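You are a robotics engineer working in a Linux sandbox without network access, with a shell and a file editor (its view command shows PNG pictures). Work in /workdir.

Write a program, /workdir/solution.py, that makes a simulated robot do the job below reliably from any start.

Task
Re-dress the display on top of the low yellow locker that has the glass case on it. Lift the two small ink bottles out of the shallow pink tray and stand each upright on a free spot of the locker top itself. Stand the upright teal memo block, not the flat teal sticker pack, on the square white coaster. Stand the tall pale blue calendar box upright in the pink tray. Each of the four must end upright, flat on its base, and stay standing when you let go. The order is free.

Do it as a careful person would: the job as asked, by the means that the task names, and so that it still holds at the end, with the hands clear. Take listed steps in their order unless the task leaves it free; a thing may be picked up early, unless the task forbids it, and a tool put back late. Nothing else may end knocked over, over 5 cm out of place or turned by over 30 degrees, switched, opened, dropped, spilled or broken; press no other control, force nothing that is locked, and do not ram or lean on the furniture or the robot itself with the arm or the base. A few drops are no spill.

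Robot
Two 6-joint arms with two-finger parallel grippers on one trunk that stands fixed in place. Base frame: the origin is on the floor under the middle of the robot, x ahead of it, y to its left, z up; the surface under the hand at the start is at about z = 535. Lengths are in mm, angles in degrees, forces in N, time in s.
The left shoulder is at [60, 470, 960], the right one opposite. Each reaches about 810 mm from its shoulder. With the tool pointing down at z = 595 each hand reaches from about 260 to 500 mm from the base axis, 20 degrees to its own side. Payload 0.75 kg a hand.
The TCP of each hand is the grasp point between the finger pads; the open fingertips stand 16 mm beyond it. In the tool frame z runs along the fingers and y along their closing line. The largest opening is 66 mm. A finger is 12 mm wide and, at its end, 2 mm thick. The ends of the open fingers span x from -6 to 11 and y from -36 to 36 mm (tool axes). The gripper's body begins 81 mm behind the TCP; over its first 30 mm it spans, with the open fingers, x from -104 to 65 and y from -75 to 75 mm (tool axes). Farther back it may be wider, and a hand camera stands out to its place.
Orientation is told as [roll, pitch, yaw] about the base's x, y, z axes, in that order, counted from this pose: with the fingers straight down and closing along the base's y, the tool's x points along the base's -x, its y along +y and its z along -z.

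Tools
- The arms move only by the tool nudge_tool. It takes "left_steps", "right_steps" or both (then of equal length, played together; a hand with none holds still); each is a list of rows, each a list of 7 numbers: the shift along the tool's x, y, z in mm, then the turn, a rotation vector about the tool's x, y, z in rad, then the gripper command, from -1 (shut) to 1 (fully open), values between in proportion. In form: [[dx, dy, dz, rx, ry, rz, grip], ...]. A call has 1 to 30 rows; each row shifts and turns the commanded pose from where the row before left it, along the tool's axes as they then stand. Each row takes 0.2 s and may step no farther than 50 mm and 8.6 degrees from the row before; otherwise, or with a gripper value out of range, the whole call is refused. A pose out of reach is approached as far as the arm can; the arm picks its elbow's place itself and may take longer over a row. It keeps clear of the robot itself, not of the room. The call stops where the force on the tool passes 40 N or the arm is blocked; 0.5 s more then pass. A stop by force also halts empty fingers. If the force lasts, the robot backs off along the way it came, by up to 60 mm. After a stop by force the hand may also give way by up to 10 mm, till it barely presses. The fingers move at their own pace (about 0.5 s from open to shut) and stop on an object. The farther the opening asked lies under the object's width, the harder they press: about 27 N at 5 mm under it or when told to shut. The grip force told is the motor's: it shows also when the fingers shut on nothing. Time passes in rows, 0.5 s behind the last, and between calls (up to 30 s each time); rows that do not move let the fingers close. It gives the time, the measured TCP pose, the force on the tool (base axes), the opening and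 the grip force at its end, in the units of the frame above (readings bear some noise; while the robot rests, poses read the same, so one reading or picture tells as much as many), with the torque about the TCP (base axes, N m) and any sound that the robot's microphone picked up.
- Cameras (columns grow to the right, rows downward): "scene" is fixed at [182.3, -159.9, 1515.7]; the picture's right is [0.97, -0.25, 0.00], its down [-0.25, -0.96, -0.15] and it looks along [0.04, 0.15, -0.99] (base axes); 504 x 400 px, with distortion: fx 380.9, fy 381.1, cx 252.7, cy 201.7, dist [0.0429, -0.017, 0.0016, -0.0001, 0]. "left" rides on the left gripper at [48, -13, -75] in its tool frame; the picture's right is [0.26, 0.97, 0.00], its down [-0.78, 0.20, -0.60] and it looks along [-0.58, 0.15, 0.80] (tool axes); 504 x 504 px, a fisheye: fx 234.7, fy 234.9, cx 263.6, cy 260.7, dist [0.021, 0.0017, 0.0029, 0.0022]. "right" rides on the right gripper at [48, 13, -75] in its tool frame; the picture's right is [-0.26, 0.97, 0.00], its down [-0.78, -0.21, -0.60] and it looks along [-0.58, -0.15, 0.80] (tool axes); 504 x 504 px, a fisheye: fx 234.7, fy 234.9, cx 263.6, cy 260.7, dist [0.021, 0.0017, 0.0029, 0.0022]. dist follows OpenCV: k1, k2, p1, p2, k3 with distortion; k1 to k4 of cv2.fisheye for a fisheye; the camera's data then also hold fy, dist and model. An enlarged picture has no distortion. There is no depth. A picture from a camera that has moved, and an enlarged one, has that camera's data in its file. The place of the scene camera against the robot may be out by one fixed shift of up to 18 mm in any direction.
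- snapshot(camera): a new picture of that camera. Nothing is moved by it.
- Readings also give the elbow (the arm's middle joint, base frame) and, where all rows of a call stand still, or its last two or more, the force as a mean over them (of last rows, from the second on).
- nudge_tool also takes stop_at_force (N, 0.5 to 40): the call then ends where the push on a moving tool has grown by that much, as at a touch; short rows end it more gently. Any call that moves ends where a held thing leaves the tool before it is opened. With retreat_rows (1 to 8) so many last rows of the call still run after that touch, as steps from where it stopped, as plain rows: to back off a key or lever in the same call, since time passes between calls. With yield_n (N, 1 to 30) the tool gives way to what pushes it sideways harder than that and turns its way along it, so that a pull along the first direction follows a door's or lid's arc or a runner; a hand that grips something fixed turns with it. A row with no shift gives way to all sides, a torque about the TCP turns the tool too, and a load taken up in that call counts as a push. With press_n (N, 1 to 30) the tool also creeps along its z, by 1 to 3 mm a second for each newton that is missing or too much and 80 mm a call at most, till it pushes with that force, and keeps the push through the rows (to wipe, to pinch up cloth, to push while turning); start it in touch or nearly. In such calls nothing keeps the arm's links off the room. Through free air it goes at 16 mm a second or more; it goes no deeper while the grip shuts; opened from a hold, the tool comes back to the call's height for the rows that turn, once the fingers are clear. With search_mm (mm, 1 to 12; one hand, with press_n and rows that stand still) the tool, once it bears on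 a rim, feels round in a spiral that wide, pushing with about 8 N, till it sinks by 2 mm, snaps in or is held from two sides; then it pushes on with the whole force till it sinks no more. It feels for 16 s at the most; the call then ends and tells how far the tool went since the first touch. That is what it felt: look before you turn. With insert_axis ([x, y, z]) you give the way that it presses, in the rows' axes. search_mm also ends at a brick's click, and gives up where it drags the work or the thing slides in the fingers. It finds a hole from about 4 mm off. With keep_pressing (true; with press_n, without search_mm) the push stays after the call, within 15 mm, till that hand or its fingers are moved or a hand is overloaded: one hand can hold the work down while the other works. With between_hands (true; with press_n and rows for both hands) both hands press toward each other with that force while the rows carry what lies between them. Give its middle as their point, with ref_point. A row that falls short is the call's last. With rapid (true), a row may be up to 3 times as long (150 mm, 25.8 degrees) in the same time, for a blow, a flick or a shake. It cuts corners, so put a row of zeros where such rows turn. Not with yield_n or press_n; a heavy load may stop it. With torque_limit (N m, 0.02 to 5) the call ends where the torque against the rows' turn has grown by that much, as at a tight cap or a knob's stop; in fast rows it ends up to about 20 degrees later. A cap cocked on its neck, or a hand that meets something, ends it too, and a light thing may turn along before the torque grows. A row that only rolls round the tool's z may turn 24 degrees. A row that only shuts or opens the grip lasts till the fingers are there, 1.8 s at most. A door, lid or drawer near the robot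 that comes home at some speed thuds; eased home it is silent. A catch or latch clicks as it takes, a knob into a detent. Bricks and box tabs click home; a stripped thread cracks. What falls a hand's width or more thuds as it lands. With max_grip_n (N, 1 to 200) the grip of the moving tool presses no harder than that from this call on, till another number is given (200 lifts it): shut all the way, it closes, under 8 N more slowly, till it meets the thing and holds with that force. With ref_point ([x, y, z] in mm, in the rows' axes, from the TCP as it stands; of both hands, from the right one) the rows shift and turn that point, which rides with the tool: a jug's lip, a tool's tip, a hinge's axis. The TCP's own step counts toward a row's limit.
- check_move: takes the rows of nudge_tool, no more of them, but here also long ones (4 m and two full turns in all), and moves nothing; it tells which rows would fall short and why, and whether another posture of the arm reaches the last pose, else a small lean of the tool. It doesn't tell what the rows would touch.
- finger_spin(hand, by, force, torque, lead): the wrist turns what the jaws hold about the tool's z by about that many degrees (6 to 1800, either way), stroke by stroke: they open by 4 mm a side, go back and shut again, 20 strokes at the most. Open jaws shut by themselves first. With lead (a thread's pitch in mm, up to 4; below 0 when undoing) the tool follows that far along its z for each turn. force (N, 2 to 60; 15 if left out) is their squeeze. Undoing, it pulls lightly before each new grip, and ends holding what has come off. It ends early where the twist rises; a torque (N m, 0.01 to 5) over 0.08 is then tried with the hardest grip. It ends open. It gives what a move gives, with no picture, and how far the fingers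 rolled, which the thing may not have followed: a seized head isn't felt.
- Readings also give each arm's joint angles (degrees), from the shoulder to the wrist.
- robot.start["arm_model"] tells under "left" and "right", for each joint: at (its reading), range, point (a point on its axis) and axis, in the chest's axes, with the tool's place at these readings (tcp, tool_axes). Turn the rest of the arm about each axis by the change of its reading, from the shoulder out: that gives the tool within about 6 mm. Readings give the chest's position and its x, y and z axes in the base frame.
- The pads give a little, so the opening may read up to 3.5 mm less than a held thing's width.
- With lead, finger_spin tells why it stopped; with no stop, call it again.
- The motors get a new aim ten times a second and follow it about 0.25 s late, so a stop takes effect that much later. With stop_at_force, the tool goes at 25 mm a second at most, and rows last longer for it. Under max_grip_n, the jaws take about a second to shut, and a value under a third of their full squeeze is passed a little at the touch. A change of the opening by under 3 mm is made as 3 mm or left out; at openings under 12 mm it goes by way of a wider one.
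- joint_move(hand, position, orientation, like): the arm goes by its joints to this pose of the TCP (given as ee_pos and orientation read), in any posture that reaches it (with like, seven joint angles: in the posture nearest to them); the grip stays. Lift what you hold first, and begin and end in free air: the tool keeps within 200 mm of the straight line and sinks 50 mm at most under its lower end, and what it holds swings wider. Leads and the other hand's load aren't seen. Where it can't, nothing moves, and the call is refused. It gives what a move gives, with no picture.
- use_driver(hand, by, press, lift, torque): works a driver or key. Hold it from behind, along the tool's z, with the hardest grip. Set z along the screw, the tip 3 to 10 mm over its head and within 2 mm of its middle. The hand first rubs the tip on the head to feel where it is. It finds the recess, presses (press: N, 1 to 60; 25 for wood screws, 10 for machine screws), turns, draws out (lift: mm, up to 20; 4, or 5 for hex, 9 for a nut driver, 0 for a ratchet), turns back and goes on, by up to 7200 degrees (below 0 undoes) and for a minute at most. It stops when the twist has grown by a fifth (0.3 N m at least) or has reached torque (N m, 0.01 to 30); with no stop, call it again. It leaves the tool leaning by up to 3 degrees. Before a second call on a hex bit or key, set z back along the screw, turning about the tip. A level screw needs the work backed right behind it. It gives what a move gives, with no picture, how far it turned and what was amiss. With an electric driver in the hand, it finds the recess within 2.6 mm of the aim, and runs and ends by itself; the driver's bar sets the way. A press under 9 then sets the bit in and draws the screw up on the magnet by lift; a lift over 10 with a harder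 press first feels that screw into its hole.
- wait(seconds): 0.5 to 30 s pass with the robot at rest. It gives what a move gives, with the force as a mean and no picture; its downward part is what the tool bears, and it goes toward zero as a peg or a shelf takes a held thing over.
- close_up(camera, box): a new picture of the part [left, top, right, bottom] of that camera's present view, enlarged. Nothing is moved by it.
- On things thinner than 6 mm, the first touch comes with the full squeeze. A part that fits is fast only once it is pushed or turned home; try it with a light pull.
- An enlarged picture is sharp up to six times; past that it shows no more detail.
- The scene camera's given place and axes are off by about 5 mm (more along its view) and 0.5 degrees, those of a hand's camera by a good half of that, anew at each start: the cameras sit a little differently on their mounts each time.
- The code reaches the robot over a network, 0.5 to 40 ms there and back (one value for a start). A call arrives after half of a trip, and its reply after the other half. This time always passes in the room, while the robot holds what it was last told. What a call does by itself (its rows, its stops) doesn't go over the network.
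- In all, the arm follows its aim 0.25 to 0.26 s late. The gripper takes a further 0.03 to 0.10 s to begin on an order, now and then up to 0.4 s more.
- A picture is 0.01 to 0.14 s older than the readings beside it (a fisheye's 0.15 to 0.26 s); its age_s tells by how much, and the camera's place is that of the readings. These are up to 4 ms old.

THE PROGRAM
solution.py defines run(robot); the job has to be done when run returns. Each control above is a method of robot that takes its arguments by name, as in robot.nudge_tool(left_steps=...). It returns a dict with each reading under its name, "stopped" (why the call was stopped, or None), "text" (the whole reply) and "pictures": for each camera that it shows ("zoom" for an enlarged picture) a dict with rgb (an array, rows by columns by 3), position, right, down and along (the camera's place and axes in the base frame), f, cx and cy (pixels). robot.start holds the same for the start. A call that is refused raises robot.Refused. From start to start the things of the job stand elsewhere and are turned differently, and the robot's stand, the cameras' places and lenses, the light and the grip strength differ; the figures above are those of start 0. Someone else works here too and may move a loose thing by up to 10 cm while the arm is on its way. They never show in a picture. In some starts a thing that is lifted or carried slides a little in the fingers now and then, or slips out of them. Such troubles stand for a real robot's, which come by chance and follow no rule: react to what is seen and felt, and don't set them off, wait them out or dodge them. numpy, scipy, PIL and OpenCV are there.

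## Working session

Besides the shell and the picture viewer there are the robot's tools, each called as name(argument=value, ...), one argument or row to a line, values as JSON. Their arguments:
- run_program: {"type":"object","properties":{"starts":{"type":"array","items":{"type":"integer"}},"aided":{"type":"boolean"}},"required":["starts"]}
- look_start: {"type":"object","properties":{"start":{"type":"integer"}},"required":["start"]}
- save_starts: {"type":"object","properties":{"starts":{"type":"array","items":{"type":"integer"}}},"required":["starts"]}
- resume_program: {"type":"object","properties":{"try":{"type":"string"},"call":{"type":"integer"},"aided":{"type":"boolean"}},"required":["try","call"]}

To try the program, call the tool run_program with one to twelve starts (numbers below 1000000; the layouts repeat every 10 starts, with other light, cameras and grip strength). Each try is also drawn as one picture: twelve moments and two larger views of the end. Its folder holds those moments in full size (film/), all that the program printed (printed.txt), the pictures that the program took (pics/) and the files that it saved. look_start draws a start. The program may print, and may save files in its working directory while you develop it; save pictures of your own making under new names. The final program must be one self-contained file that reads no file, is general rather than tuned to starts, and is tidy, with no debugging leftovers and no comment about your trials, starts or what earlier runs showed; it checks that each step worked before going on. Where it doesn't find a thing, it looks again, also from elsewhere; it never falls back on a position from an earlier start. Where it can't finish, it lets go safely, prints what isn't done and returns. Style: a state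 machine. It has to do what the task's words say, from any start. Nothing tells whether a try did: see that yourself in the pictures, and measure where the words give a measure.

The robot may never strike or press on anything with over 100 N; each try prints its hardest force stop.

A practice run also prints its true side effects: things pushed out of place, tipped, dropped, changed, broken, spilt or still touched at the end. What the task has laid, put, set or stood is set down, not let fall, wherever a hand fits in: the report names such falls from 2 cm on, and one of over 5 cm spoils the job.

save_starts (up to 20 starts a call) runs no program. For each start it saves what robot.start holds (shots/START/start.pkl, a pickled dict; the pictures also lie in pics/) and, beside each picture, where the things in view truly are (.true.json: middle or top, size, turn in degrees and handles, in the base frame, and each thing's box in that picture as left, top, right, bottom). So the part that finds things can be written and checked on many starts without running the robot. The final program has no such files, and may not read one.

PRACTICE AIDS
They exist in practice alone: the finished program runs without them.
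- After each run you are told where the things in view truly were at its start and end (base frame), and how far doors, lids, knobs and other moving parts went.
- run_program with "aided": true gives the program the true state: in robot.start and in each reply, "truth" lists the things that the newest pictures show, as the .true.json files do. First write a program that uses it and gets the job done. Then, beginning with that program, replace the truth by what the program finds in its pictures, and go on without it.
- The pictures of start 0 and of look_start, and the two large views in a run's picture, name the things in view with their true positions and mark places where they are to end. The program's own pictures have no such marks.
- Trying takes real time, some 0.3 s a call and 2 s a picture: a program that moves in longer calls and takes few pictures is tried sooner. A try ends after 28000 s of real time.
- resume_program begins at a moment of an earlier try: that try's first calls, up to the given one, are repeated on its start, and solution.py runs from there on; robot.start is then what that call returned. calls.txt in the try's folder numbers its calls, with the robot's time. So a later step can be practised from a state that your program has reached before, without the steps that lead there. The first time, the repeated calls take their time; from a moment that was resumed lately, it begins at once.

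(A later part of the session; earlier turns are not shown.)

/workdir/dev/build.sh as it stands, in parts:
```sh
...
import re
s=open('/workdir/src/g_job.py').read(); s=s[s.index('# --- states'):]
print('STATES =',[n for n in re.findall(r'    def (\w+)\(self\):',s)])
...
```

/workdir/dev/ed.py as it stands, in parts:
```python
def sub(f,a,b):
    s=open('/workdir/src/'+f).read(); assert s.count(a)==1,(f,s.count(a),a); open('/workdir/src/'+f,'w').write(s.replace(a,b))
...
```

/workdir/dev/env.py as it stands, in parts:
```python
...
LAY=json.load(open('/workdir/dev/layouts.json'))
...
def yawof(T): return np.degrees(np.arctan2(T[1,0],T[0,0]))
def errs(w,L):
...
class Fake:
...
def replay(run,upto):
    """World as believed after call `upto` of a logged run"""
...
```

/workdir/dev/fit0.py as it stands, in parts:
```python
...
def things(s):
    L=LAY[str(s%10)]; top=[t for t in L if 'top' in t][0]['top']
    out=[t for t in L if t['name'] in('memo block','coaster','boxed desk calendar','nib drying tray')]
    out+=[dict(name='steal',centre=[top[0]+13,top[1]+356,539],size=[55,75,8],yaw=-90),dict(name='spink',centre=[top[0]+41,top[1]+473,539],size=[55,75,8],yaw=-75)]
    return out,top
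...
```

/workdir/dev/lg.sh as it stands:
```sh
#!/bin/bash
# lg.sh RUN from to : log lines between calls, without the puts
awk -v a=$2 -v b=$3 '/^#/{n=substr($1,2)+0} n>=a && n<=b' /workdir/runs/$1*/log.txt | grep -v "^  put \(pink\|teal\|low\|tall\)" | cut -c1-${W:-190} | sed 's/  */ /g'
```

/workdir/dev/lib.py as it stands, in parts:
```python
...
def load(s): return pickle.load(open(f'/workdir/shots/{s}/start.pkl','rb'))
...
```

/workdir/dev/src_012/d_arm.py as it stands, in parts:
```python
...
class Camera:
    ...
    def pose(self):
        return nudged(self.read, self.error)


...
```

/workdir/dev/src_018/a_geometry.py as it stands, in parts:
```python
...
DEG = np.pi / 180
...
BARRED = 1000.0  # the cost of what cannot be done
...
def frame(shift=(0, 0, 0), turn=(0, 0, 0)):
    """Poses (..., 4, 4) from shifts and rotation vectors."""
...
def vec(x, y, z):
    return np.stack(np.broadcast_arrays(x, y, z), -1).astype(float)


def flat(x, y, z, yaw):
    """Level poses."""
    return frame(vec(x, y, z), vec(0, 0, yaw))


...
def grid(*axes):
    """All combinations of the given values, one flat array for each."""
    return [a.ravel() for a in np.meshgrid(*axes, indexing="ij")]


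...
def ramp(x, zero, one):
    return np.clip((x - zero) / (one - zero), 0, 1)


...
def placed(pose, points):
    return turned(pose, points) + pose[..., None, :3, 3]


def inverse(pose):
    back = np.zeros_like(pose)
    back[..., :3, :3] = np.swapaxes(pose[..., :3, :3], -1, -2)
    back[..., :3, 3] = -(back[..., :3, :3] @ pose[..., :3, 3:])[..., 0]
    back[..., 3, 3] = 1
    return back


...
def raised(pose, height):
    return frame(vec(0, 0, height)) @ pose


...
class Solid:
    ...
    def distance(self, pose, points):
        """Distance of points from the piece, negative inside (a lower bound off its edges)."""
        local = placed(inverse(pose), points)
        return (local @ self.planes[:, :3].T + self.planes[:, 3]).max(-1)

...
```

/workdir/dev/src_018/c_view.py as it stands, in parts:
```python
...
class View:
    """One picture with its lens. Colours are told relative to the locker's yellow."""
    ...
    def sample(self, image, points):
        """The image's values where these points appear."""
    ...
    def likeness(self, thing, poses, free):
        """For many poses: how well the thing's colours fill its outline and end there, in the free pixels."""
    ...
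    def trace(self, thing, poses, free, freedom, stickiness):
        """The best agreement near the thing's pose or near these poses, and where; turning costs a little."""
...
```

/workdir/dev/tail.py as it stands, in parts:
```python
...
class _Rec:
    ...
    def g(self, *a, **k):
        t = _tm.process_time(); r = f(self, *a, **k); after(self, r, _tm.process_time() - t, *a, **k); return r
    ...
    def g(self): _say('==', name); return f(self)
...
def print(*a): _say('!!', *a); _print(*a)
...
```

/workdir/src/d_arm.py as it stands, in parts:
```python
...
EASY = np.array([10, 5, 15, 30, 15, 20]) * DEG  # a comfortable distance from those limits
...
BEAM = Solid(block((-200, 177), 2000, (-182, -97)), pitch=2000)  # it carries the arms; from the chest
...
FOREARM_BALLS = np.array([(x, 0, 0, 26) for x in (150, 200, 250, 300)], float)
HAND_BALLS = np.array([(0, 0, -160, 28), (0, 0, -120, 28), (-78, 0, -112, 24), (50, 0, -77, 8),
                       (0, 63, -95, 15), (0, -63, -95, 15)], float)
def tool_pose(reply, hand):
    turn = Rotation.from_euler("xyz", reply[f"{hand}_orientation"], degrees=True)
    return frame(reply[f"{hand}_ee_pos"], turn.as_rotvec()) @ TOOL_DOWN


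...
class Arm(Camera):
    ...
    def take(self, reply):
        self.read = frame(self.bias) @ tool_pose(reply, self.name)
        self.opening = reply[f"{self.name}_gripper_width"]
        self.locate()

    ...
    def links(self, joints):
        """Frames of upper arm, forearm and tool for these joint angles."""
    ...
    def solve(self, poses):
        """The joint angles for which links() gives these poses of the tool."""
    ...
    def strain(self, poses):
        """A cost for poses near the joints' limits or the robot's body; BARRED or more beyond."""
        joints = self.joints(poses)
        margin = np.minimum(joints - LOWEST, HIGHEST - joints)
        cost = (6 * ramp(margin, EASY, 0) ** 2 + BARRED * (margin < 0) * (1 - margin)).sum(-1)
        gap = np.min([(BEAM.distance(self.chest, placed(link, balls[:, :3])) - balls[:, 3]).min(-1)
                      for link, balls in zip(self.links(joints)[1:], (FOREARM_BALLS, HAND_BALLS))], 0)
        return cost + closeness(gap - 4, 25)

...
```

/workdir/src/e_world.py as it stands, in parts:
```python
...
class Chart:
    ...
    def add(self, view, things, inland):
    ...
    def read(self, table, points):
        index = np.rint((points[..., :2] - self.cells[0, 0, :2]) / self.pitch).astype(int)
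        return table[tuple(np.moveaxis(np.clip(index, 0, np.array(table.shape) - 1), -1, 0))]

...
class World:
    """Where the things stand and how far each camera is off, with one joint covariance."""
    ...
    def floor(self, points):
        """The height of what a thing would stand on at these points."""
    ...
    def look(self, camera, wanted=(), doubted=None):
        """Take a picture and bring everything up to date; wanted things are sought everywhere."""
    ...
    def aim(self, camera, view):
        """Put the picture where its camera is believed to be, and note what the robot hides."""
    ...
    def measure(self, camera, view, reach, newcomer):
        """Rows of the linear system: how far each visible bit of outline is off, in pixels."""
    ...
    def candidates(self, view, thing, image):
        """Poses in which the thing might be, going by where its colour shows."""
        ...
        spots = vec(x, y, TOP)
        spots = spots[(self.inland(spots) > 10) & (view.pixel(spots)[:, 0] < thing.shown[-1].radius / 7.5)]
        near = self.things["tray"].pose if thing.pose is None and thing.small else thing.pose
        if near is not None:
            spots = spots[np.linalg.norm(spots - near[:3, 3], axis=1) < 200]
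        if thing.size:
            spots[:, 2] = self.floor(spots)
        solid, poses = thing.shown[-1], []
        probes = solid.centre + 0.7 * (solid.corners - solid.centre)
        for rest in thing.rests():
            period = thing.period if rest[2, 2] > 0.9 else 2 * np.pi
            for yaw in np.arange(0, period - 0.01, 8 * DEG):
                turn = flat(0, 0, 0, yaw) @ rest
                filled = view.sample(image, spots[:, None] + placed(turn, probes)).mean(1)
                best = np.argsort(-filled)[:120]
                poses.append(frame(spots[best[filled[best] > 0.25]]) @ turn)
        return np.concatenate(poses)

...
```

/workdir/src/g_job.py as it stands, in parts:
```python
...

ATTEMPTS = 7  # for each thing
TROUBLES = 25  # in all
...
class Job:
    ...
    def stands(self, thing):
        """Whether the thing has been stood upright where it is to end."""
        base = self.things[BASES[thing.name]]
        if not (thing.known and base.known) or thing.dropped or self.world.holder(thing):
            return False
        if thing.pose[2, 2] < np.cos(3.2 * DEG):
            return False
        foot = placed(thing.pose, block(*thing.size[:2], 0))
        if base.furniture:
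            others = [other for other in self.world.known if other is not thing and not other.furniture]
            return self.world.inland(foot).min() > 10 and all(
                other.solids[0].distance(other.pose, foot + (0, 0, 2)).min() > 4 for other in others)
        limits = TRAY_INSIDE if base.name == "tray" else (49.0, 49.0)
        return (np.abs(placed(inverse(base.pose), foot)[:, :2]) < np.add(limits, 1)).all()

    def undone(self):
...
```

```bash
cd /workdir && cat > /tmp/a.py <<'EOF'
exec(open('/workdir/dev/env.py').read())
D=pickle.load(open(glob.glob('/workdir/runs/019*65')[0]+'/log.pkl','rb')); w=World(Fake(D['start'])); a=w.arms[1]
T=tool_pose(D['log'][6][2],'right')
for dz in (20,0,-20,-40,-60,-80,-95):
    P=raised(T,dz); j=a.solve(P); L=a.links(j)
    print(dz,j/DEG,[(BEAM.distance(a.chest,placed(l,b[:,:3]))-b[:,3]) for l,b in zip(L[1:],(FOREARM_BALLS,HAND_BALLS))])
print(placed(T,HAND_BALLS[:,:3]))
print(np.array(D['log'][6][1]['right_steps'])[:,:3].sum(0))
EOF
python3 /tmp/a.py; grep -n -i "beam" dev/*.py | head; ls dev
```

```text
20 [ 64.3  44.1  86.1 -31.1  46.5 -90.6] [array([183.4, 149.9, 116.5,  83. ]), array([ 62.2,  77.4,  12.4, 159.8,  95.1, 104.6])]
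0 [ 64.3  41.5  86.1 -32.4  44.3 -88.7] [array([168.4, 133.2,  98.1,  63. ]), array([ 62.2,  77.4,  12.4, 159.8,  95.1, 104.6])]
-20 [ 64.3  38.8  85.9 -33.8  42.2 -86.7] [array([152.9, 116.2,  79.6,  49.1]), array([ 62.2,  77.4,  12.4, 159.8,  95.1, 104.6])]
-40 [ 64.3  36.   85.4 -35.4  40.3 -84.7] [array([136.9,  98.9,  61. ,  49.1]), array([ 62.2,  77.4,  12.4, 159.8,  95.1, 104.6])]
-60 [ 64.3  33.1  84.7 -36.9  38.5 -82.7] [array([120.5,  81.4,  42.2,  49.1]), array([ 62.2,  77.4,  12.4, 159.8,  95.1, 104.6])]
-80 [ 64.3  30.1  83.7 -38.5  36.9 -80.7] [array([103.7,  63.5,  36.2,  49.1]), array([ 62.2,  77.4,  12.4, 159.8,  95.1, 104.6])]
-95 [ 64.3  27.8  82.8 -39.7  35.9 -79.2] [array([90.9, 49.9, 36.7, 49.1]), array([ 62.2,  77.4,  12.4, 159.8,  95.1, 104.6])]
[[ 267.2  -74.4  915. ]
 [ 282.4  -77.4  878.1]
 [ 213.4  -74.1  840.9]
 [ 344.8  -83.2  857.6]
 [ 287.1 -142.1  858.3]
 [ 296.6  -16.6  851.8]]
[-52.1  -5.5 118.3]
bad.py
brief.py
bset.pkl
bset.py
build.sh
col.py
col2.py
dbg.py
drift.pkl
drift.py
ed.py
env.py
err.pkl
est.pkl
est.py
fit0.py
fric.py
held.py
holds.py
kin.py
knock.py
lag.py
layouts.json
lg.sh
lib.py
meas.py
mont.py
moves.py
ov.py
rep.py
resume.py
show.py
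show2.py
slides.py
slips.py
src_011
src_012
src_013b
src_015
src_018
summ.py
t_arm.py
t_b2.py
t_b3.py
t_bot.py
t_chart.py
t_det.py
t_fr.py
t_free.py
t_grain.py
t_like.py
t_log.py
t_ly2.py
t_ly3.py
t_lying.py
t_map.py
t_plan.py
t_refind.py
tail.py
tilts.py
tr.py
v.py
```

```bash
cd /workdir && SZ=1.3 COLS=3 OMP_NUM_THREADS=1 python3 dev/show.py '019*67' 5 7 9 18 99 116 2>&1 | tail -3
```

```text
  File "/workdir/dev/show.py", line 4, in <module>
    SZ=int(os.environ.get('SZ',500))
ValueError: invalid literal for int() with base 10: '1.3'
```

```bash
cd /workdir && SZ=560 COLS=3 OMP_NUM_THREADS=1 python3 dev/show.py '019*67' 5 9 18 99 109 116 2>&1 | tail -3; cat dev/show.py
```

```text
"""show.py run call[:colour][@x,y,size] ...  overlays of logged beliefs"""
exec(open('/workdir/dev/env.py').read())
run=glob.glob(f'/workdir/runs/{sys.argv[1]}*')[0]; D=pickle.load(open(run+'/log.pkl','rb')); T={t.name:t for t in make_things()}; ims=[]
SZ=int(os.environ.get('SZ',500))
for a in sys.argv[2:]:
    if a=='chart':
        seen,bare=D['chart']; im=np.zeros(seen.shape+(3,),np.uint8); im[seen>0]=(0,160,160); im[bare<.5*seen]=(0,0,255)
        ims.append(cv2.resize(im[::-1,::-1],None,fx=SZ/350,fy=SZ/350,interpolation=cv2.INTER_NEAREST)); continue
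    a,_,crop=a.partition('@'); n,_,col=a.partition(':'); name,k,r=D['log'][int(n)-1]
    v=View(r['pictures'][k['camera']]); v.pose=r['belief']['view']
    x0,y0,sz=map(int,crop.split(',')) if crop else (0,0,504); f=SZ/sz
    src=np.uint8(255*v.colours[col][...,None].repeat(3,2)) if col else np.uint8(255*(v.rgb[:,:,::-1]/255)**.75)
    im=cv2.resize(src[y0:y0+sz,x0:x0+sz],None,fx=f,fy=f,interpolation=cv2.INTER_CUBIC)
    for nm,(pose,sg) in r['belief']['things'].items():
        for s in T[nm].shown:
            P,o,rim=s.outline(pose,v.eye); u,w=v.project(P[rim])
            for p,q in zip(u,w):
                if abs(p)<1e4 and abs(q)<1e4: cv2.circle(im,(int((p-x0+.5)*f),int((q-y0+.5)*f)),1,(0,0,255) if sg>=.5 else (255,0,255),-1)
    cv2.putText(im,a,(5,18),0,.55,(0,255,0),1); ims.append(im)
sheet(ims,int(os.environ.get('COLS',3)))
```

View /workdir/view/o.png

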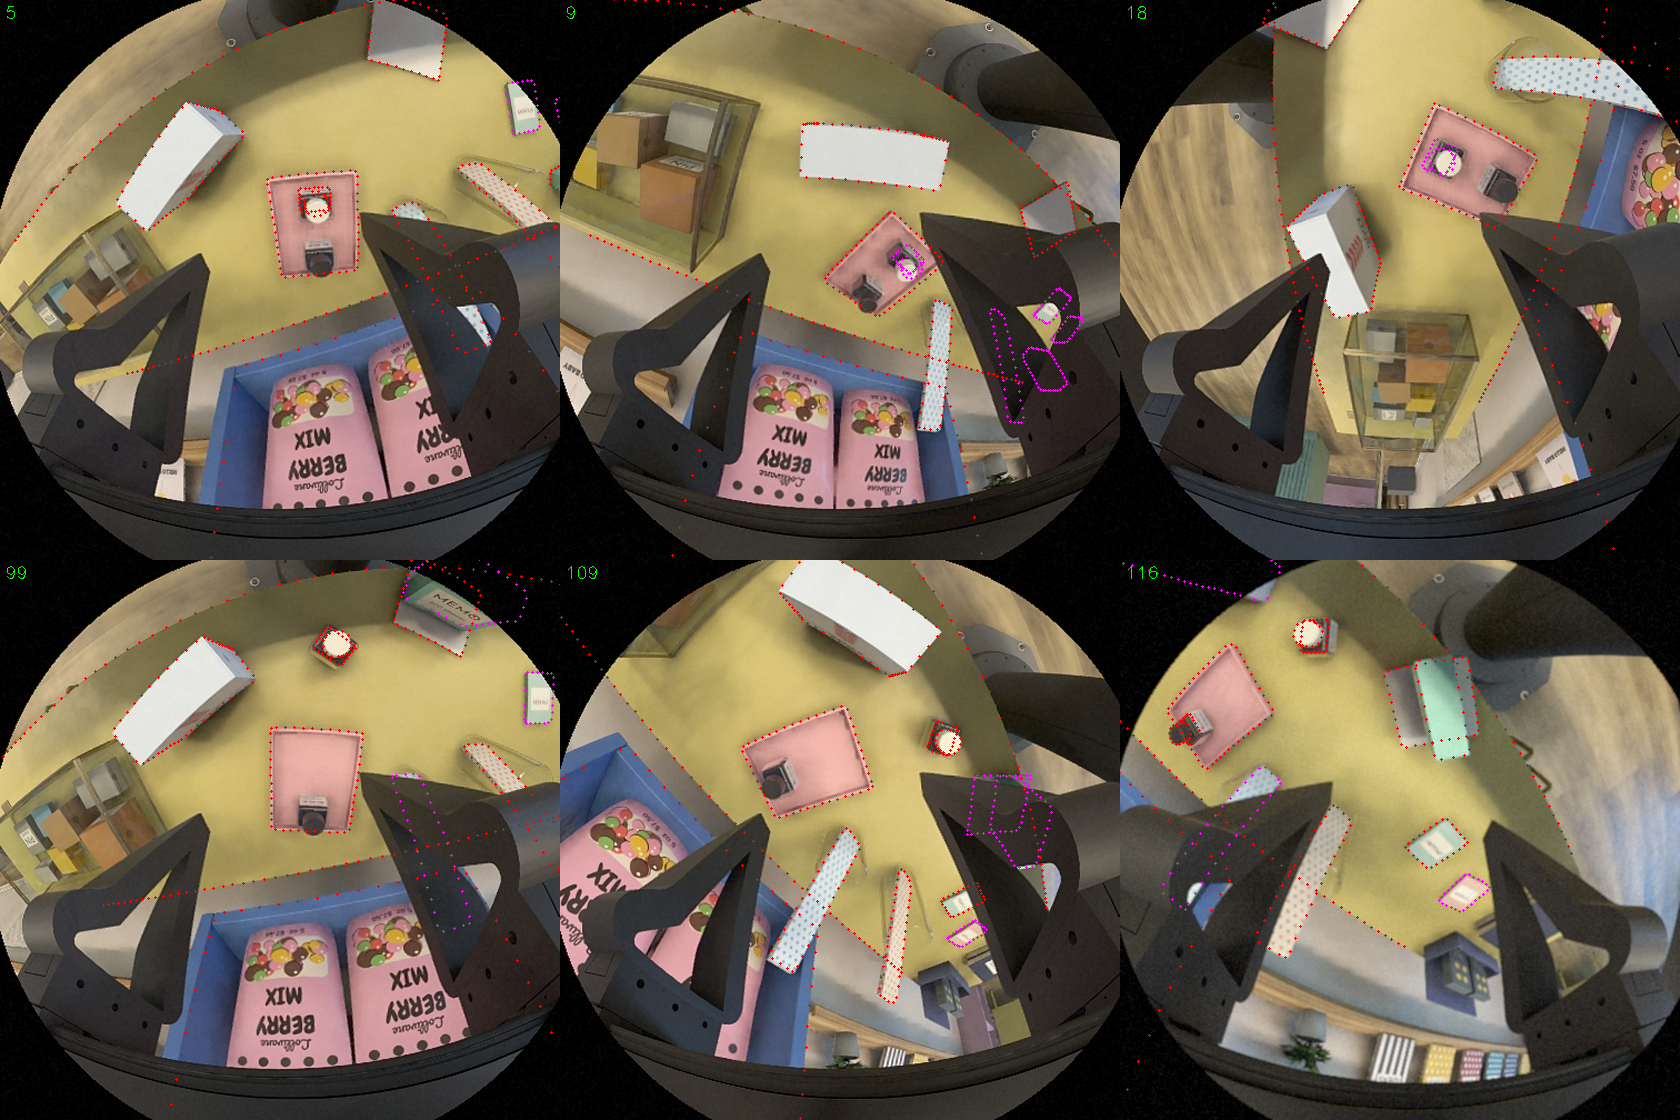

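```bash
cd /workdir && sed -n 75,220p src/c_view.py; SZ=400 COLS=4 OMP_NUM_THREADS=1 python3 dev/show.py '019*67' 5@230,140,120 5:dark@230,140,120 "5:not ground@230,140,120" 5:white@230,140,120 18@240,90,120 18:dark@240,90,120 "18:not ground@240,90,120" 18:white@240,90,120 2>&1 | tail -3
```

```text
            "ground": ground,
        }

    def grain(self, faint):
        """Each pixel's edge as a complex number that tells its direction, whichever side is the brighter."""
        log = np.log(cv2.GaussianBlur(self.rgb, (0, 0), 1) + 12)
        square = ((cv2.Sobel(log, -1, 1, 0) + 1j * cv2.Sobel(log, -1, 0, 1)) ** 2).sum(2)
        return square / (np.abs(square) + faint)

    @property
    def eye(self):
        return self.pose[:3, 3]

    def project(self, points):
        lens = self.lens
        x, y, z = np.moveaxis(((points - self.eye) @ self.pose[:3, :3]).astype(np.float32), -1, 0)
        k = [float(v) for v in lens.get("dist", [0] * 5)]
        if lens.get("model") == "fisheye":
            radius = np.hypot(x, y) + 1e-6
            angle = np.arctan2(radius, z)
            r2 = angle * angle
            scale = angle * (1 + r2 * (k[0] + r2 * (k[1] + r2 * (k[2] + r2 * k[3])))) / radius
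            x, y = x * scale, y * scale
        else:
            x, y = (np.clip(c / np.maximum(z, 1), -2, 2) for c in (x, y))
            r2 = x * x + y * y
            scale = 1 + r2 * (k[0] + r2 * (k[1] + r2 * k[4]))
            x, y = (x * scale + 2 * k[2] * x * y + k[3] * (r2 + 2 * x * x),
                    y * scale + 2 * k[3] * x * y + k[2] * (r2 + 2 * y * y))
        return x * self.f + lens["cx"], y * lens.get("fy", self.f) + lens["cy"]

    def sample(self, image, points):
        """The image's values where these points appear."""
        shape = points.shape[:-1]
        count = int(np.prod(shape))
        maps = [np.resize(c.astype(np.float32), (count // 1024 + 1, 1024))
                for c in self.project(points)]
        values = cv2.remap(image, *maps, cv2.INTER_LINEAR)
        return values.reshape((-1,) + image.shape[2:])[:count].reshape(shape + image.shape[2:])

    def sees(self, points, screens=()):
        """Which points are in the picture and neither behind the robot nor behind the screens."""
        seen = self.sample(self.inside, points) > 0.99
        for solid, pose, grow in [*self.screens, *screens]:
            seen[seen] = ~solid.hides(pose, self.eye, points[seen], grow)
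        return seen

    def mask(self, solids):
        """The pixels that these (solid, pose) pairs cover."""
        covered = np.zeros(self.inside.shape, np.float32)
        for solid, pose in solids:
            points = placed(pose, solid.skin)
            points = points[unit(points - self.eye) @ self.pose[:3, 2] > 0.2]
            if len(points):
                hull = cv2.convexHull(np.stack(self.project(points), -1).round().astype(np.int32))
                cv2.fillConvexPoly(covered, hull, 1)
        return covered

    def pixel(self, points):
        """The size of a pixel at these points."""
        return np.linalg.norm(points - self.eye, axis=-1, keepdims=True) / self.f

    def edges(self, colour, points, outward, reach):
        """How many pixels outward of each point this colour ends, and where an end was found."""
        step = outward * self.pixel(points)
        offsets = np.arange(-reach - 3, reach + 3.1, 0.5)
        lines = points[:, None] + step[:, None] * offsets[:, None]
        fit = self.sample(self.colours[colour], lines)
        mean = (fit[:, :-4] + fit[:, 1:-3] + fit[:, 2:-2] + fit[:, 3:-1] + fit[:, 4:]) / 5
        drop = mean[:, :-8] - mean[:, 8:] + 0.2 * (fit[:, 5:-7] - fit[:, 7:-5])
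        best = np.argmax(drop * (1 - 0.4 * np.abs(offsets[6:-6]) / reach), 1)
        found = drop[np.arange(len(points)), best] > 0.45
        where = offsets[6:-6][best]
        for _ in range(2):  # the share of the inner colour, blind to shade on the background
            across = where[:, None] + np.arange(-3, 3.1, 0.5)
            rgb = self.sample(self.rgb, points[:, None] + step[:, None] * across[..., None])
            outer = rgb[:, -2:].mean(1)
            contrast = rgb[:, :3].mean(1) - outer
            probe = contrast - 0.8 * unit(outer) * (contrast * unit(outer)).sum(1, keepdims=True)
            share = ((rgb[:, 2:-2] - outer[:, None]) * probe[:, None]).sum(2)
            share /= (contrast * probe).sum(1, keepdims=True) + 1e-6
            where = where - 2.25 + 0.5 * np.clip(share, 0, 1).sum(1)
        found &= np.linalg.norm(contrast, axis=1) > 12
        found &= self.sample(self.inside, points + step * (where[:, None] + 2)) > 0.99
        return where, found

    def likeness(self, thing, poses, free):
        """For many poses: how well the thing's colours fill its outline and end there, in the free pixels."""
        product = 1
        for solid in thing.shown:
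            points, outward, rim = solid.outline(poses, self.eye)
            sight = unit(points - self.eye)
            for other in thing.shown:
                if other is not solid:
                    rim &= ~other.hides(poses, self.eye, points)
            weight = rim * np.linalg.norm(np.cross(turned(poses, solid.tangents), sight), axis=-1)
            margin = outward * np.maximum(max(2.5, solid.radius / 45), 1.5 * self.pixel(points))
            colour = self.colours[solid.colour]
            around = (1 - 0.8 * colour) * (1 if thing.furniture else 0.6 + 0.4 * self.colours["ground"])
            inner, outer = (self.sample(np.dstack([self.rgb, image]), side[rim])
                            for image, side in ((colour, points - margin), (around, points + margin)))
            contrast = ramp(np.abs(inner - outer)[:, :3].max(1), 8, 30)
            fit = np.zeros(rim.shape)
            fit[rim] = inner[:, 3] * np.maximum(outer[:, 3], 0.5 * contrast)
            fit[rim] += (0.25 - fit[rim]) * (1 - self.sample(free, points[rim]))
            product = product * ((weight * fit).sum(-1) + 0.3) / (weight.sum(-1) + 1)
        return product ** (1 / len(thing.shown))

    def agreement(self, thing, poses, field):
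        """For many poses: how well the thing's edges follow the picture's; field holds grain and free pixels."""
        total = length = 0
        for solid, other in itertools.permutations(thing.shown):
            points = placed(poses, solid.points)
            first, second = ((turned(poses, solid.faces[:, k]) * (points - self.eye)).sum(-1) < 0 for k in (0, 1))
            sharp = solid.faces.prod(1).sum(-1) < 0.5
            shown = ((first != second) | (first & sharp)) & ~other.hides(poses, self.eye, points)
            points, tangents = points[shown], turned(poses, solid.tangents)[shown]
            right, down = np.subtract(self.project(points + tangents), self.project(points))
            real, imaginary, free = self.sample(field, points).T
            weight, fit = np.zeros((2,) + shown.shape)
            weight[shown] = free * np.hypot(right, down) * self.pixel(points)[:, 0] * solid.pitch
            fit[shown] = -((real - 1j * imaginary) * np.exp(2j * np.arctan2(down, right))).real
            total, length = total + (weight * fit).sum(-1), length + weight.sum(-1)
        return total / (length + 75)

    def trace(self, thing, poses, free, freedom, stickiness):
        """The best agreement near the thing's pose or near these poses, and where; turning costs a little."""
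        grain = self.grain(0.03)
        coarse, fine = (np.dstack([cv2.GaussianBlur(np.dstack([grain.real, grain.imag]), (0, 0), blur), free])
                        for blur in (2.5, 0.7))
        poses = poses[np.argsort(-self.agreement(thing, poses, coarse))[:300]]
        steps = np.random.default_rng(0).normal(size=(6, 300, 6)) * freedom
        steps[:, 0] = 0
        pivot, results = frame((0, 0, 0.6 * thing.size[2])), []
        for pose in [thing.pose, *poses[unlike(poses, 15)[:7]]]:
            for step, scale in zip(steps, (1, 1, 0.7, 0.5, 0.35, 0.25)):
                near = nudged(pose @ pivot, scale * step) @ inverse(pivot)
                twins = np.array([near, near @ flat(0, 0, 0, thing.period)])
                turns = np.linalg.norm(difference(thing.pose, twins)[..., 3:], axis=-1)
                scores = self.agreement(thing, near, fine if scale < 1 else coarse) - stickiness * turns.min(0) ** 0.5
                best = np.argmax(scores)
                pose = twins[np.argmin(turns[:, best]), best]
            results.append((scores[best], pose))
        return max(results, key=lambda result: result[0])
```

View /workdir/view/o.png

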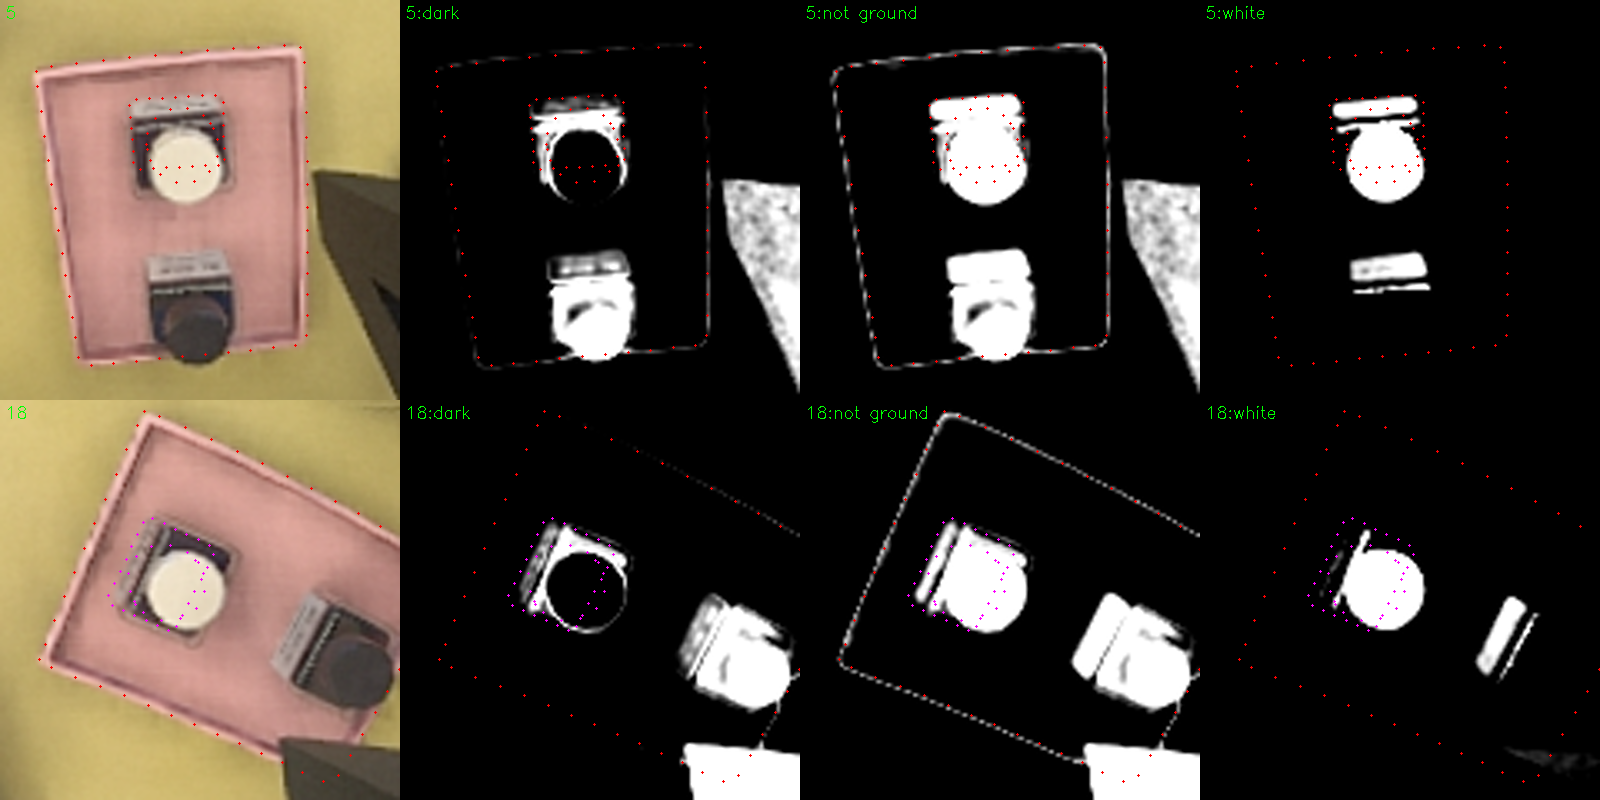

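```bash
cd /workdir && cat > /tmp/a.py <<'EOF'
exec(open('/workdir/dev/env.py').read())
run='019*67'; D=pickle.load(open(glob.glob('/workdir/runs/'+run)[0]+'/log.pkl','rb'))
for n in (5,7,9,15,18,99,103,109,112):
    w=replay(run,n); r=D['log'][n-1]; cam=[a for a in w.arms if a.name==r[1]['camera']][0]; v=View(r[2]['pictures'][cam.name]); w.aim(cam,v)
    w.measure(cam,v,4,None)
    for name in ('black-capped bottle','white-capped bottle'):
        t=w.things[name]; old=t.pose,t.known; t.pose=None; t.known=False
        free=w.free(v,t); poses=w.candidates(v,t,v.colours[t.shown[-1].colour]*free); s=v.likeness(t,poses,free); g=poses[np.argmax(s)]
        x, y, yaw = grid(*[np.arange(-18, 19, 3)] * 2, np.arange(0, 180, 15) * DEG)
        spots = placed(g, vec(0, 0, [28])) + vec(x, y, 0); level = flat(spots[:, 0], spots[:, 1], w.floor(spots), yaw)
        t.pose=g; sc,p=v.trace(t,level,free,freedom=(2,2,0,0,0,.12),stickiness=.02)
        print(n,name[:5],'like %.2f'%s.max(),g[:2,3],'%.0f'%yawof(g),'trace %.2f'%sc,p[:2,3],'%.0f'%yawof(p), '| tray',w.things['tray'].pose[:2,3])
        t.pose,t.known=old
EOF
OMP_NUM_THREADS=1 python3 /tmp/a.py 2>&1 | head -30
```

```text
5 black like 0.28 [ 594. -147.] 88 trace 0.19 [ 593.7 -144.8] 103 | tray [ 454.5 -195. ]
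5 white like 0.69 [ 420. -186.] 72 trace 0.61 [ 418.7 -185.5] 72 | tray [ 454.5 -195. ]
7 black like 0.31 [ 594. -114.] 96 trace 0.22 [ 585.5 -116.2] 19 | tray [ 454.5 -195.2]
7 white like 0.69 [ 420. -186.] 0 trace 0.59 [ 420.6 -186.5] 66 | tray [ 454.5 -195.2]
9 black like 0.25 [ 594. -282.] 80 trace 0.22 [ 613.1 -301.2] 80 | tray [ 454.9 -194.8]
9 white like 0.70 [ 420. -186.] 80 trace 0.60 [ 421. -187.] 71 | tray [ 454.9 -194.8]
15 black like 0.25 [ 594. -303.] 104 trace 0.09 [ 592.2 -294.7] 82 | tray [ 453.9 -195.5]
15 white like 0.77 [ 420. -186.] 144 trace 0.58 [ 420.  -186.2] 78 | tray [ 453.9 -195.5]
18 black like 0.58 [ 486. -204.] 80 trace 0.56 [ 486.6 -205.7] 74 | tray [ 453.7 -195.3]
18 white like 0.73 [ 420. -186.] 0 trace 0.62 [ 421.  -185.3] 74 | tray [ 453.7 -195.3]
99 black like 0.29 [ 594. -219.] 96 trace 0.11 [ 592.8 -204. ] 89 | tray [ 454.1 -195.6]
99 white like 0.73 [ 297. -138.] 40 trace 0.66 [ 296.3 -137.5] 39 | tray [ 454.1 -195.6]
103 black like 0.28 [ 594. -294.] 88 trace 0.13 [ 610.4 -300.3] 76 | tray [ 453.8 -195.7]
103 white like 0.67 [ 294. -138.] 48 trace 0.57 [ 297.2 -137.7] 41 | tray [ 453.8 -195.7]
109 black like 0.28 [ 594. -330.] 88 trace 0.10 [ 589.9 -327. ] 74 | tray [ 453.6 -195.6]
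109 white like 0.72 [ 297. -138.] 48 trace 0.63 [ 296.5 -137.7] 40 | tray [ 453.6 -195.6]
112 black like 0.50 [ 489. -207.] 64 trace 0.57 [ 486.4 -205.1] 74 | tray [ 453.5 -195.5]
112 white like 0.77 [ 297. -138.] 48 trace 0.65 [ 297.2 -137.5] 45 | tray [ 453.5 -195.5]
```

```bash
cd /workdir && cat > /tmp/e.py <<'EOF'
exec(open('/workdir/dev/ed.py').read())
sub('e_world.py','''        probes = solid.centre + 0.7 * (solid.corners - solid.centre)
''','''        inner, outer = (solid.centre + k * (solid.corners - solid.centre) for k in (0.7, 1 + 20 / solid.radius))
''')
sub('e_world.py','''                filled = view.sample(image, spots[:, None] + placed(turn, probes)).mean(1)
                best = np.argsort(-filled)[:120]
                poses.append(frame(spots[best[filled[best] > 0.25]]) @ turn)
''','''                filled = view.sample(image, spots[:, None] + placed(turn, inner)).mean(1)
                likely, filled = spots[filled > 0.25], filled[filled > 0.25]
                around = view.sample(image, likely[:, None] + placed(turn, outer)).mean(1)
                poses.append(frame(likely[np.argsort(around / 2 - filled)[:120]]) @ turn)
''')
sub('d_arm.py','(-78, 0, -112, 24)','(-78, 0, -112, 31)')
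sub('d_arm.py','''        cost = (6 * ramp(margin, EASY, 0) ** 2 + BARRED * (margin < 0) * (1 - margin)).sum(-1)
''','''        cost = (6 * ramp(margin, EASY, 0) ** 2 + 8 * ramp(margin, 0.6 * DEG, 0)
                + BARRED * (margin < 0) * (1 - margin)).sum(-1)
''')
sub('g_job.py','ATTEMPTS = 7','ATTEMPTS = 10')
sub('g_job.py','''        return (np.abs(placed(inverse(base.pose), foot)[:, :2]) < np.add(limits, 1)).all()
''','''        blur = 1 if thing is self.thing else 6  # the others were last seen from afar
        return (np.abs(placed(inverse(base.pose), foot)[:, :2]) < np.add(limits, blur)).all()
''')
EOF
python3 /tmp/e.py && dev/build.sh && OMP_NUM_THREADS=1 python3 /tmp/a.py 2>&1 | head -30
```

```text
1843 solution.py
5 black like 0.60 [ 486. -204.] 72 trace 0.52 [ 485.7 -205.2] 73 | tray [ 454.5 -195. ]
5 white like 0.69 [ 420. -186.] 72 trace 0.61 [ 418.7 -185.5] 72 | tray [ 454.5 -195. ]
7 black like 0.63 [ 486. -204.] 72 trace 0.55 [ 486.4 -205.1] 72 | tray [ 454.5 -195.2]
7 white like 0.69 [ 420. -186.] 0 trace 0.59 [ 420.6 -186.5] 66 | tray [ 454.5 -195.2]
9 black like 0.55 [ 486. -210.] 168 trace 0.47 [ 487.3 -207.3] -108 | tray [ 454.9 -194.8]
9 white like 0.70 [ 420. -186.] 80 trace 0.60 [ 421. -187.] 71 | tray [ 454.9 -194.8]
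15 black like 0.62 [ 489. -207.] 72 trace 0.52 [ 488.4 -206.2] 79 | tray [ 453.9 -195.5]
15 white like 0.77 [ 420. -186.] 144 trace 0.58 [ 420.  -186.2] 78 | tray [ 453.9 -195.5]
18 black like 0.58 [ 486. -204.] 80 trace 0.56 [ 486.6 -205.7] 74 | tray [ 453.7 -195.3]
18 white like 0.73 [ 420. -186.] 0 trace 0.62 [ 421.  -185.3] 74 | tray [ 453.7 -195.3]
99 black like 0.61 [ 486. -207.] 80 trace 0.54 [ 486.  -205.6] 73 | tray [ 454.1 -195.6]
99 white like 0.73 [ 297. -138.] 40 trace 0.66 [ 296.3 -137.5] 39 | tray [ 454.1 -195.6]
103 black like 0.50 [ 486. -207.] 80 trace 0.48 [ 486.8 -206.7] 73 | tray [ 453.8 -195.7]
103 white like 0.68 [ 297. -138.] 48 trace 0.57 [ 297.1 -137.7] 40 | tray [ 453.8 -195.7]
109 black like 0.57 [ 486. -207.] 72 trace 0.52 [ 487.9 -206.8] 77 | tray [ 453.6 -195.6]
109 white like 0.72 [ 297. -138.] 40 trace 0.64 [ 296.5 -137.7] 40 | tray [ 453.6 -195.6]
112 black like 0.54 [ 486. -204.] 72 trace 0.58 [ 486.4 -205.1] 74 | tray [ 453.5 -195.5]
112 white like 0.77 [ 297. -138.] 48 trace 0.65 [ 297.2 -137.5] 45 | tray [ 453.5 -195.5]
```

```bash
cd /workdir && cat dev/t_log.py | head -40; cat dev/t_refind.py | head -40; cat dev/est.py | head -40
```

```text
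exec(open('/workdir/dev/env.py').read())
ims=[]
for s in map(int,sys.argv[1:]):
    D=pickle.load(open(f'runs/005_start{s}/log.pkl','rb')); w=World(Fake(D['start'])); A=dict(zip(HANDS,w.arms))
    for i,e in enumerate(D['log']):
        t0=time.time()
        if 'r' in e:
            for a in w.arms: a.take(e['r'])
        if 'scene' in e: cam,v=w.scene,View(e['scene'])
        elif 'pic' in e and i in(3,4,8,13,16,21,27,28,40,45): cam,v=A[e['h']],View(e['pic'])
        else: continue
        w.digest(cam,v,w.things.values())
        print(s,i,cam.name[0],'%.1fs'%(time.time()-t0),cam.error*[1,1,1,57,57,57],' '.join('%s %d/%d'%(t.name[:3],t.sighting*100,t.visible*100) for t in w.known))
        if i in(2,16,45): ims.append(drawn(w,v,1.3,True))
        if i in(2,45): print('   ',{k[:3]:v for k,v in errs(w,LAY[str(s%10)]).items()},w.things['locker'].pose[:3,3],{t.name[:3]:round(t.score,2) for t in w.things.values() if hasattr(t,'score')})
sheet(ims,3)
"""t_refind.py run call...: redo one look from the belief before it"""
exec(open('/workdir/dev/env.py').read())
_tr=View.trace
def tr(s,t,*a,**k):
    r=_tr(s,t,*a,**k); print('   trace',t.name[:3],'%.2f'%r[0],placed(r[1],vec(0,0,[28]))[0],'up %.1f'%r[1][2,2]); return r
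View.trace=tr
run=sys.argv[1]; D=pickle.load(open(glob.glob(f'/workdir/runs/{run}')[0]+'/log.pkl','rb'))
for n in map(int,sys.argv[2:]):
    w=replay(run,n-1); name,k,r=D['log'][n-1]; cam={c.name:c for c in [w.scene,*w.arms]}[k['camera']]; cam.last_look=cam.read
    w.spread*=0.1
    for t in w.things.values():
        t.handled=t.small
        if t.known: w.doubt(t,(1,1,.3),(.1,.1,1),afresh=True)
    w.robot.snapshot=lambda camera:r; al,db=r['args']; t0=time.time(); print('#',n,r['args'])
    w.look(cam,w.things.values() if al else (),w.things.get(db))
    for t in w.known:
        if t.small and t.visible>.1: print('  ',t.name[:3],placed(t.pose,vec(0,0,[28]))[0],'up %.1f %d/%d'%(t.pose[2,2],100*t.sighting,100*t.visible),'%.1fs'%(time.time()-t0))
    print('   true',[(x['centre'],x['tilt']) for x in r['truth'] if x['name']=='ink bottle'])
"""est.py RUNGLOB [-v]: replay the estimator on logged runs and compare with truth"""
exec(open('/workdir/dev/env.py').read())
import re,multiprocessing as mp
cv2.setNumThreads(1)
def events(run):
    """{call number: [events before that call's look]} from log.txt"""
    E={}; state=thing=base=arm=None; n=0; held=False; prev=None
    for l in open(run+'/log.txt'):
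        m=re.match(r'#(\d+)',l)
        if m: n=int(m[1])
        if l.startswith('pick') and ' at ' in l:
            m2=re.match(r'pick (.*) \d+\.\ds cost \S+ (\w+)',l); thing,arm=m2[1],m2[2]; base=BASES[thing]
        if l.startswith('=='): prev,state=state,l.split()[1]
        if m and ' look ' in l:
            ev=E.setdefault(n,{}); h='hold' in l
            if h and not held: ev['attach']=(arm,thing)
            if held and not h: ev['detach']=arm
            held=h
            ev['state']=state; ev['thing']=thing
            ev['doubted']=base if state=='carry' and base!='locker' else thing if state in('approach','release','recover') else None
            ev['all']=state in('survey','finish')
    return E
def truth_of(name,T,p):
    c=[x for x in T if NAMES.get(x['name'],'?') in name and 'glass' not in name]
    return min(c,key=lambda x:np.linalg.norm(np.array(x['centre'])-p)) if c else None
def one(run):
    D=pickle.load(open(run+'/log.pkl','rb')); w=World(Fake(D['start'])); cams={c.name:c for c in [w.scene,*w.arms]}; E=events(run); L=D['log']; out=[]; rec=[]
    puts=[]; put0=w.put
    grip=1
    for i,(name,k,r) in enumerate(L):
        n=i+1
        if name!='snapshot':
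            for a in w.arms: a.take(r)
            for h in HANDS:
                if h+'_steps' in k:
                    g=k[h+'_steps'][-1][6]; nxt=next((E[j] for j in sorted(E) if j>n),{})
                    if g<0 and 'attach' in nxt and not cams[h].load: w.attach(cams[h],w.things[nxt['attach'][1]]); w.things[nxt['attach'][1]].handled=True; cams[h].load.grain=None if nxt['state']=='take' else np.zeros((504,504))
                    if g>.9 and cams[h].load: w.detach(cams[h])
            continue
        ev=E[n]; cam=cams[k['camera']]; old={t:(t.pose.copy() if t.known else None) for t in w.things.values()}
```

```bash
cd /workdir && cat > dev/t_first.py <<'EOF'
"""t_first.py RUNGLOB...: redo the first survey of logged runs, compare with the layout's truth"""
exec(open('/workdir/dev/env.py').read())
import multiprocessing as mp
cv2.setNumThreads(1)
def one(run):
    D=pickle.load(open(run+'/log.pkl','rb')); w=World(Fake(D['start'])); cams={c.name:c for c in [w.scene,*w.arms]}; s=int(run.split('start')[1])
    lines=open(run+'/log.txt').read().split('== choose')[0].splitlines(); N=max(int(l.split()[0][1:]) for l in lines if l.startswith('#')); looks=0; t0=time.time()
    for name,k,r in D['log'][:N]:
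        if name!='snapshot':
            for a in w.arms: a.take(r)
            continue
        w.robot.snapshot=lambda camera:r; w.look(cams[k['camera']],w.things.values()); looks+=1
        miss=[t.name[:3] for t in w.things.values() if not t.known and 'sticker' not in t.name]
        if not miss: break
    E=errs(w,LAY[str(s%10)]); ref=E['tray'][:2] if E['tray'] is not None else 0
    return '%s looks %d %.0fs miss %s '%(run[-11:],looks,time.time()-t0,miss)+' '.join('%s %.0f/%.0f'%(k[:3],np.linalg.norm(v[:2]-ref),v[2]) for k,v in E.items() if v is not None and (np.linalg.norm(v[:2]-ref)>4.5 or abs(v[2])>6))
if __name__=='__main__':
    runs=sorted(r for g in sys.argv[1:] for r in glob.glob('/workdir/runs/'+g))
    for o in mp.Pool(2).imap(one,runs): print(o,flush=True)
EOF
OMP_NUM_THREADS=1 OPENBLAS_NUM_THREADS=1 python3 dev/t_first.py '012*' '013*' '016*' '018*' '019*' 2>&1 | head -50
```

```text
012_start10 looks 2 8s miss [] 
012_start15 looks 2 7s miss [] 
012_start17 looks 2 8s miss [] mem 6/-1 whi 0/-7
012_start28 looks 2 7s miss [] 
012_start30 looks 2 7s miss [] bla 6/-4
012_start31 looks 2 7s miss [] bla 9/0
012_start32 looks 2 7s miss [] 
012_start33 looks 2 6s miss [] 
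012_start34 looks 2 7s miss [] 
012_start36 looks 2 7s miss [] 
012_start39 looks 5 9s miss [] 
/012_start5 looks 2 8s miss [] 
013_start40 looks 3 8s miss [] 
013_start41 looks 2 7s miss [] bla 8/-1
013_start42 looks 7 9s miss ['mem'] 
013_start44 looks 3 8s miss [] 
013_start46 looks 2 7s miss [] whi 0/7
013_start49 looks 2 6s miss [] 
016_start50 looks 2 7s miss [] bla 7/2
016_start51 looks 2 7s miss [] 
016_start54 looks 2 7s miss [] 
016_start59 looks 2 6s miss [] mem 5/1
018_start52 looks 2 7s miss [] 
018_start53 looks 2 7s miss [] 
018_start56 looks 3 8s miss [] whi 1/-6
018_start57 looks 2 6s miss [] 
018_start58 looks 2 7s miss [] 
018_start59 looks 2 7s miss [] mem 5/1
019_start60 looks 2 7s miss [] bla 4/-84
019_start61 looks 5 10s miss [] mem 7/0 bla 8/1
019_start62 looks 2 6s miss [] 
019_start63 looks 2 7s miss [] 
019_start64 looks 2 7s miss [] 
019_start65 looks 2 8s miss [] 
019_start66 looks 2 8s miss [] mem 5/-2 bla 21/-5
019_start67 looks 2 8s miss [] whi 8/-2
019_start68 looks 2 7s miss [] 
019_start69 looks 2 7s miss [] 
```

```bash
cd /workdir && W=170 dev/lg.sh 019*66 0 12 | grep -E "put (b|w)|look|pick|==" | head -24; W=170 dev/lg.sh 013*42 0 30 | grep -E "put (m)|look|pick|==" | head -30; SZ=500 COLS=3 OMP_NUM_THREADS=1 python3 dev/show.py '013*42' 3@250,0,200 3:teal@250,0,200 3
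```

```text
== survey
#3 look s 2.9s [-0. 0. 22.8 0.1 0.1 -0. ] loc 89/54 tra 100/100 coa 100/100 mem 95/100 cal 88/100 tea 100/100 pin 84/100 tal 100/100 low 100/75
 put white-capped bottle [ 315. -138. 539.] yaw 136 up 1.00 
 put black-capped bottle [ 270. -192. 539.] yaw 136 up 1.00 
 put black-capped bottle [ 270. -192. 539.] yaw 160 up 1.00 
 put black-capped bottle [ 270. -192. 539.] yaw 72 up 1.00 
 put black-capped bottle [ 272.6 -192.5 539. ] yaw 136 up 1.00 
#5 look r 4.8s [-25.9 -2.4 2.8 1.2 -2.3 -2.1] loc 70/44 tra 100/100 coa 100/63 cal 100/48 whi 84/78 bla 26/71 tea 61/69 pin 100/23 low 100/36
== choose
pick black-capped bottle 0.9s cost 15.4 right at [ 250.5 -195.6 539. ] tool z [-0.07, -0.07, -0.99] q [51.2 17.8 90.6 3.3 25.7 0.9]
== approach
 put black-capped bottle [ 270. -192. 539.] yaw 136 up 1.00 
 put black-capped bottle [ 270. -192. 539.] yaw 112 up 1.00 
#7 look r 2.5s [-26.7 -5.1 1.7 1.6 -2.6 -2.2] loc 84/21 tra 100/93 mem 89/72 cal 100/68 whi 85/83 bla 92/59 tal 88/50 low 100/58
== choose
pick black-capped bottle 0.9s cost 18.4 right at [ 270.9 -192.9 539.1] tool z [-0.08, -0.07, -0.99] q [49.2 15. 84.7 2.6 29.2 1.8]
== approach
#9 look r 1.2s [-26.3 -4.9 1.9 1.4 -2.7 -2.3] loc 85/22 tra 97/80 mem 83/45 cal 100/74 whi 80/83 bla 81/52 tal 94/47 low 95/61
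#12 look r 1.2s [-25.9 -5. 2.1 1.6 -2.5 -2.3] loc 100/13 tra 100/63 mem 80/12 cal 100/32 whi 71/83 bla 89/45 tal 85/38 low 92/36
== survey
#3 look s 2.6s [-0.1 -0. -2.5 0.1 -0.1 0.1] loc 82/55 tra 97/100 coa 100/100 cal 100/100 tea 100/100 pin 88/100 tal 100/100 low 92/75
#5 look r 1.7s [-16. 4.4 -3.5 -0.4 -2.3 2.8] loc 68/36 tra 100/100 coa 100/100 cal 100/86 whi 83/84 bla 83/81 tea 77/34 low 100/66
#8 look l 0.5s [-14.4 5.2 2.5 -0.6 2.8 2.1] loc 85/22 tra 100/77 coa 100/100 cal 100/22 whi 89/65 bla 85/47 tea 100/100 tal 100/27
#11 look r 0.4s [-14.6 -0.3 -2. -0.2 -1.6 3.2] loc 78/35 tra 84/27 cal 100/86 low 100/75
#14 look l 0.4s [-13.8 5.6 2.8 -0.6 2.4 2.8] loc 76/25 tea 100/100 pin 84/100 tal 100/94 low 100/27
#17 look r 0.5s [-18. 0.9 -3.1 0.3 -2.6 2.7] loc 80/24 tra 100/100 coa 100/73 cal 89/57 whi 84/86 bla 100/61 tea 61/100 pin 46/100 tal 100/66 low 100/11
#20 look l 0.4s [-11.4 6.4 2. -0.3 3. 1.5] loc 81/38 tra 100/66 coa 100/100 cal 92/54 whi 90/45 tea 100/100 pin 88/34 tal 100/50
== choose
pick black-capped bottle 1.2s cost 16.6 right at [ 299.4 -108.5 539. ] tool z [0.0, 0.0, -1.0] q [ 53.7 12.7 72.3 2.4 32. -15.8]
== approach
#23 look r 0.9s [-17. 1.8 -2.1 0.3 -1.9 3.1] loc 86/13 tra 92/83 coa 100/100 cal 100/62 whi 80/79 bla 89/63 tea 57/100 pin 30/100 tal 100/55
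#26 look r 0.6s [-17.2 2.5 -1.9 0.3 -1.7 3.2] tra 96/68 coa 84/84 cal 100/38 whi 68/56 bla 81/61 tea 57/100 pin 30/100 tal 100/33
#28 look r 0.6s [-17.3 2.7 -1.9 0.3 -1.7 3.3] tra 96/54 coa 78/50 cal 100/24 whi 68/65 bla 92/59 tea 57/100 pin 23/100 tal 100/22
== take
== lift
```

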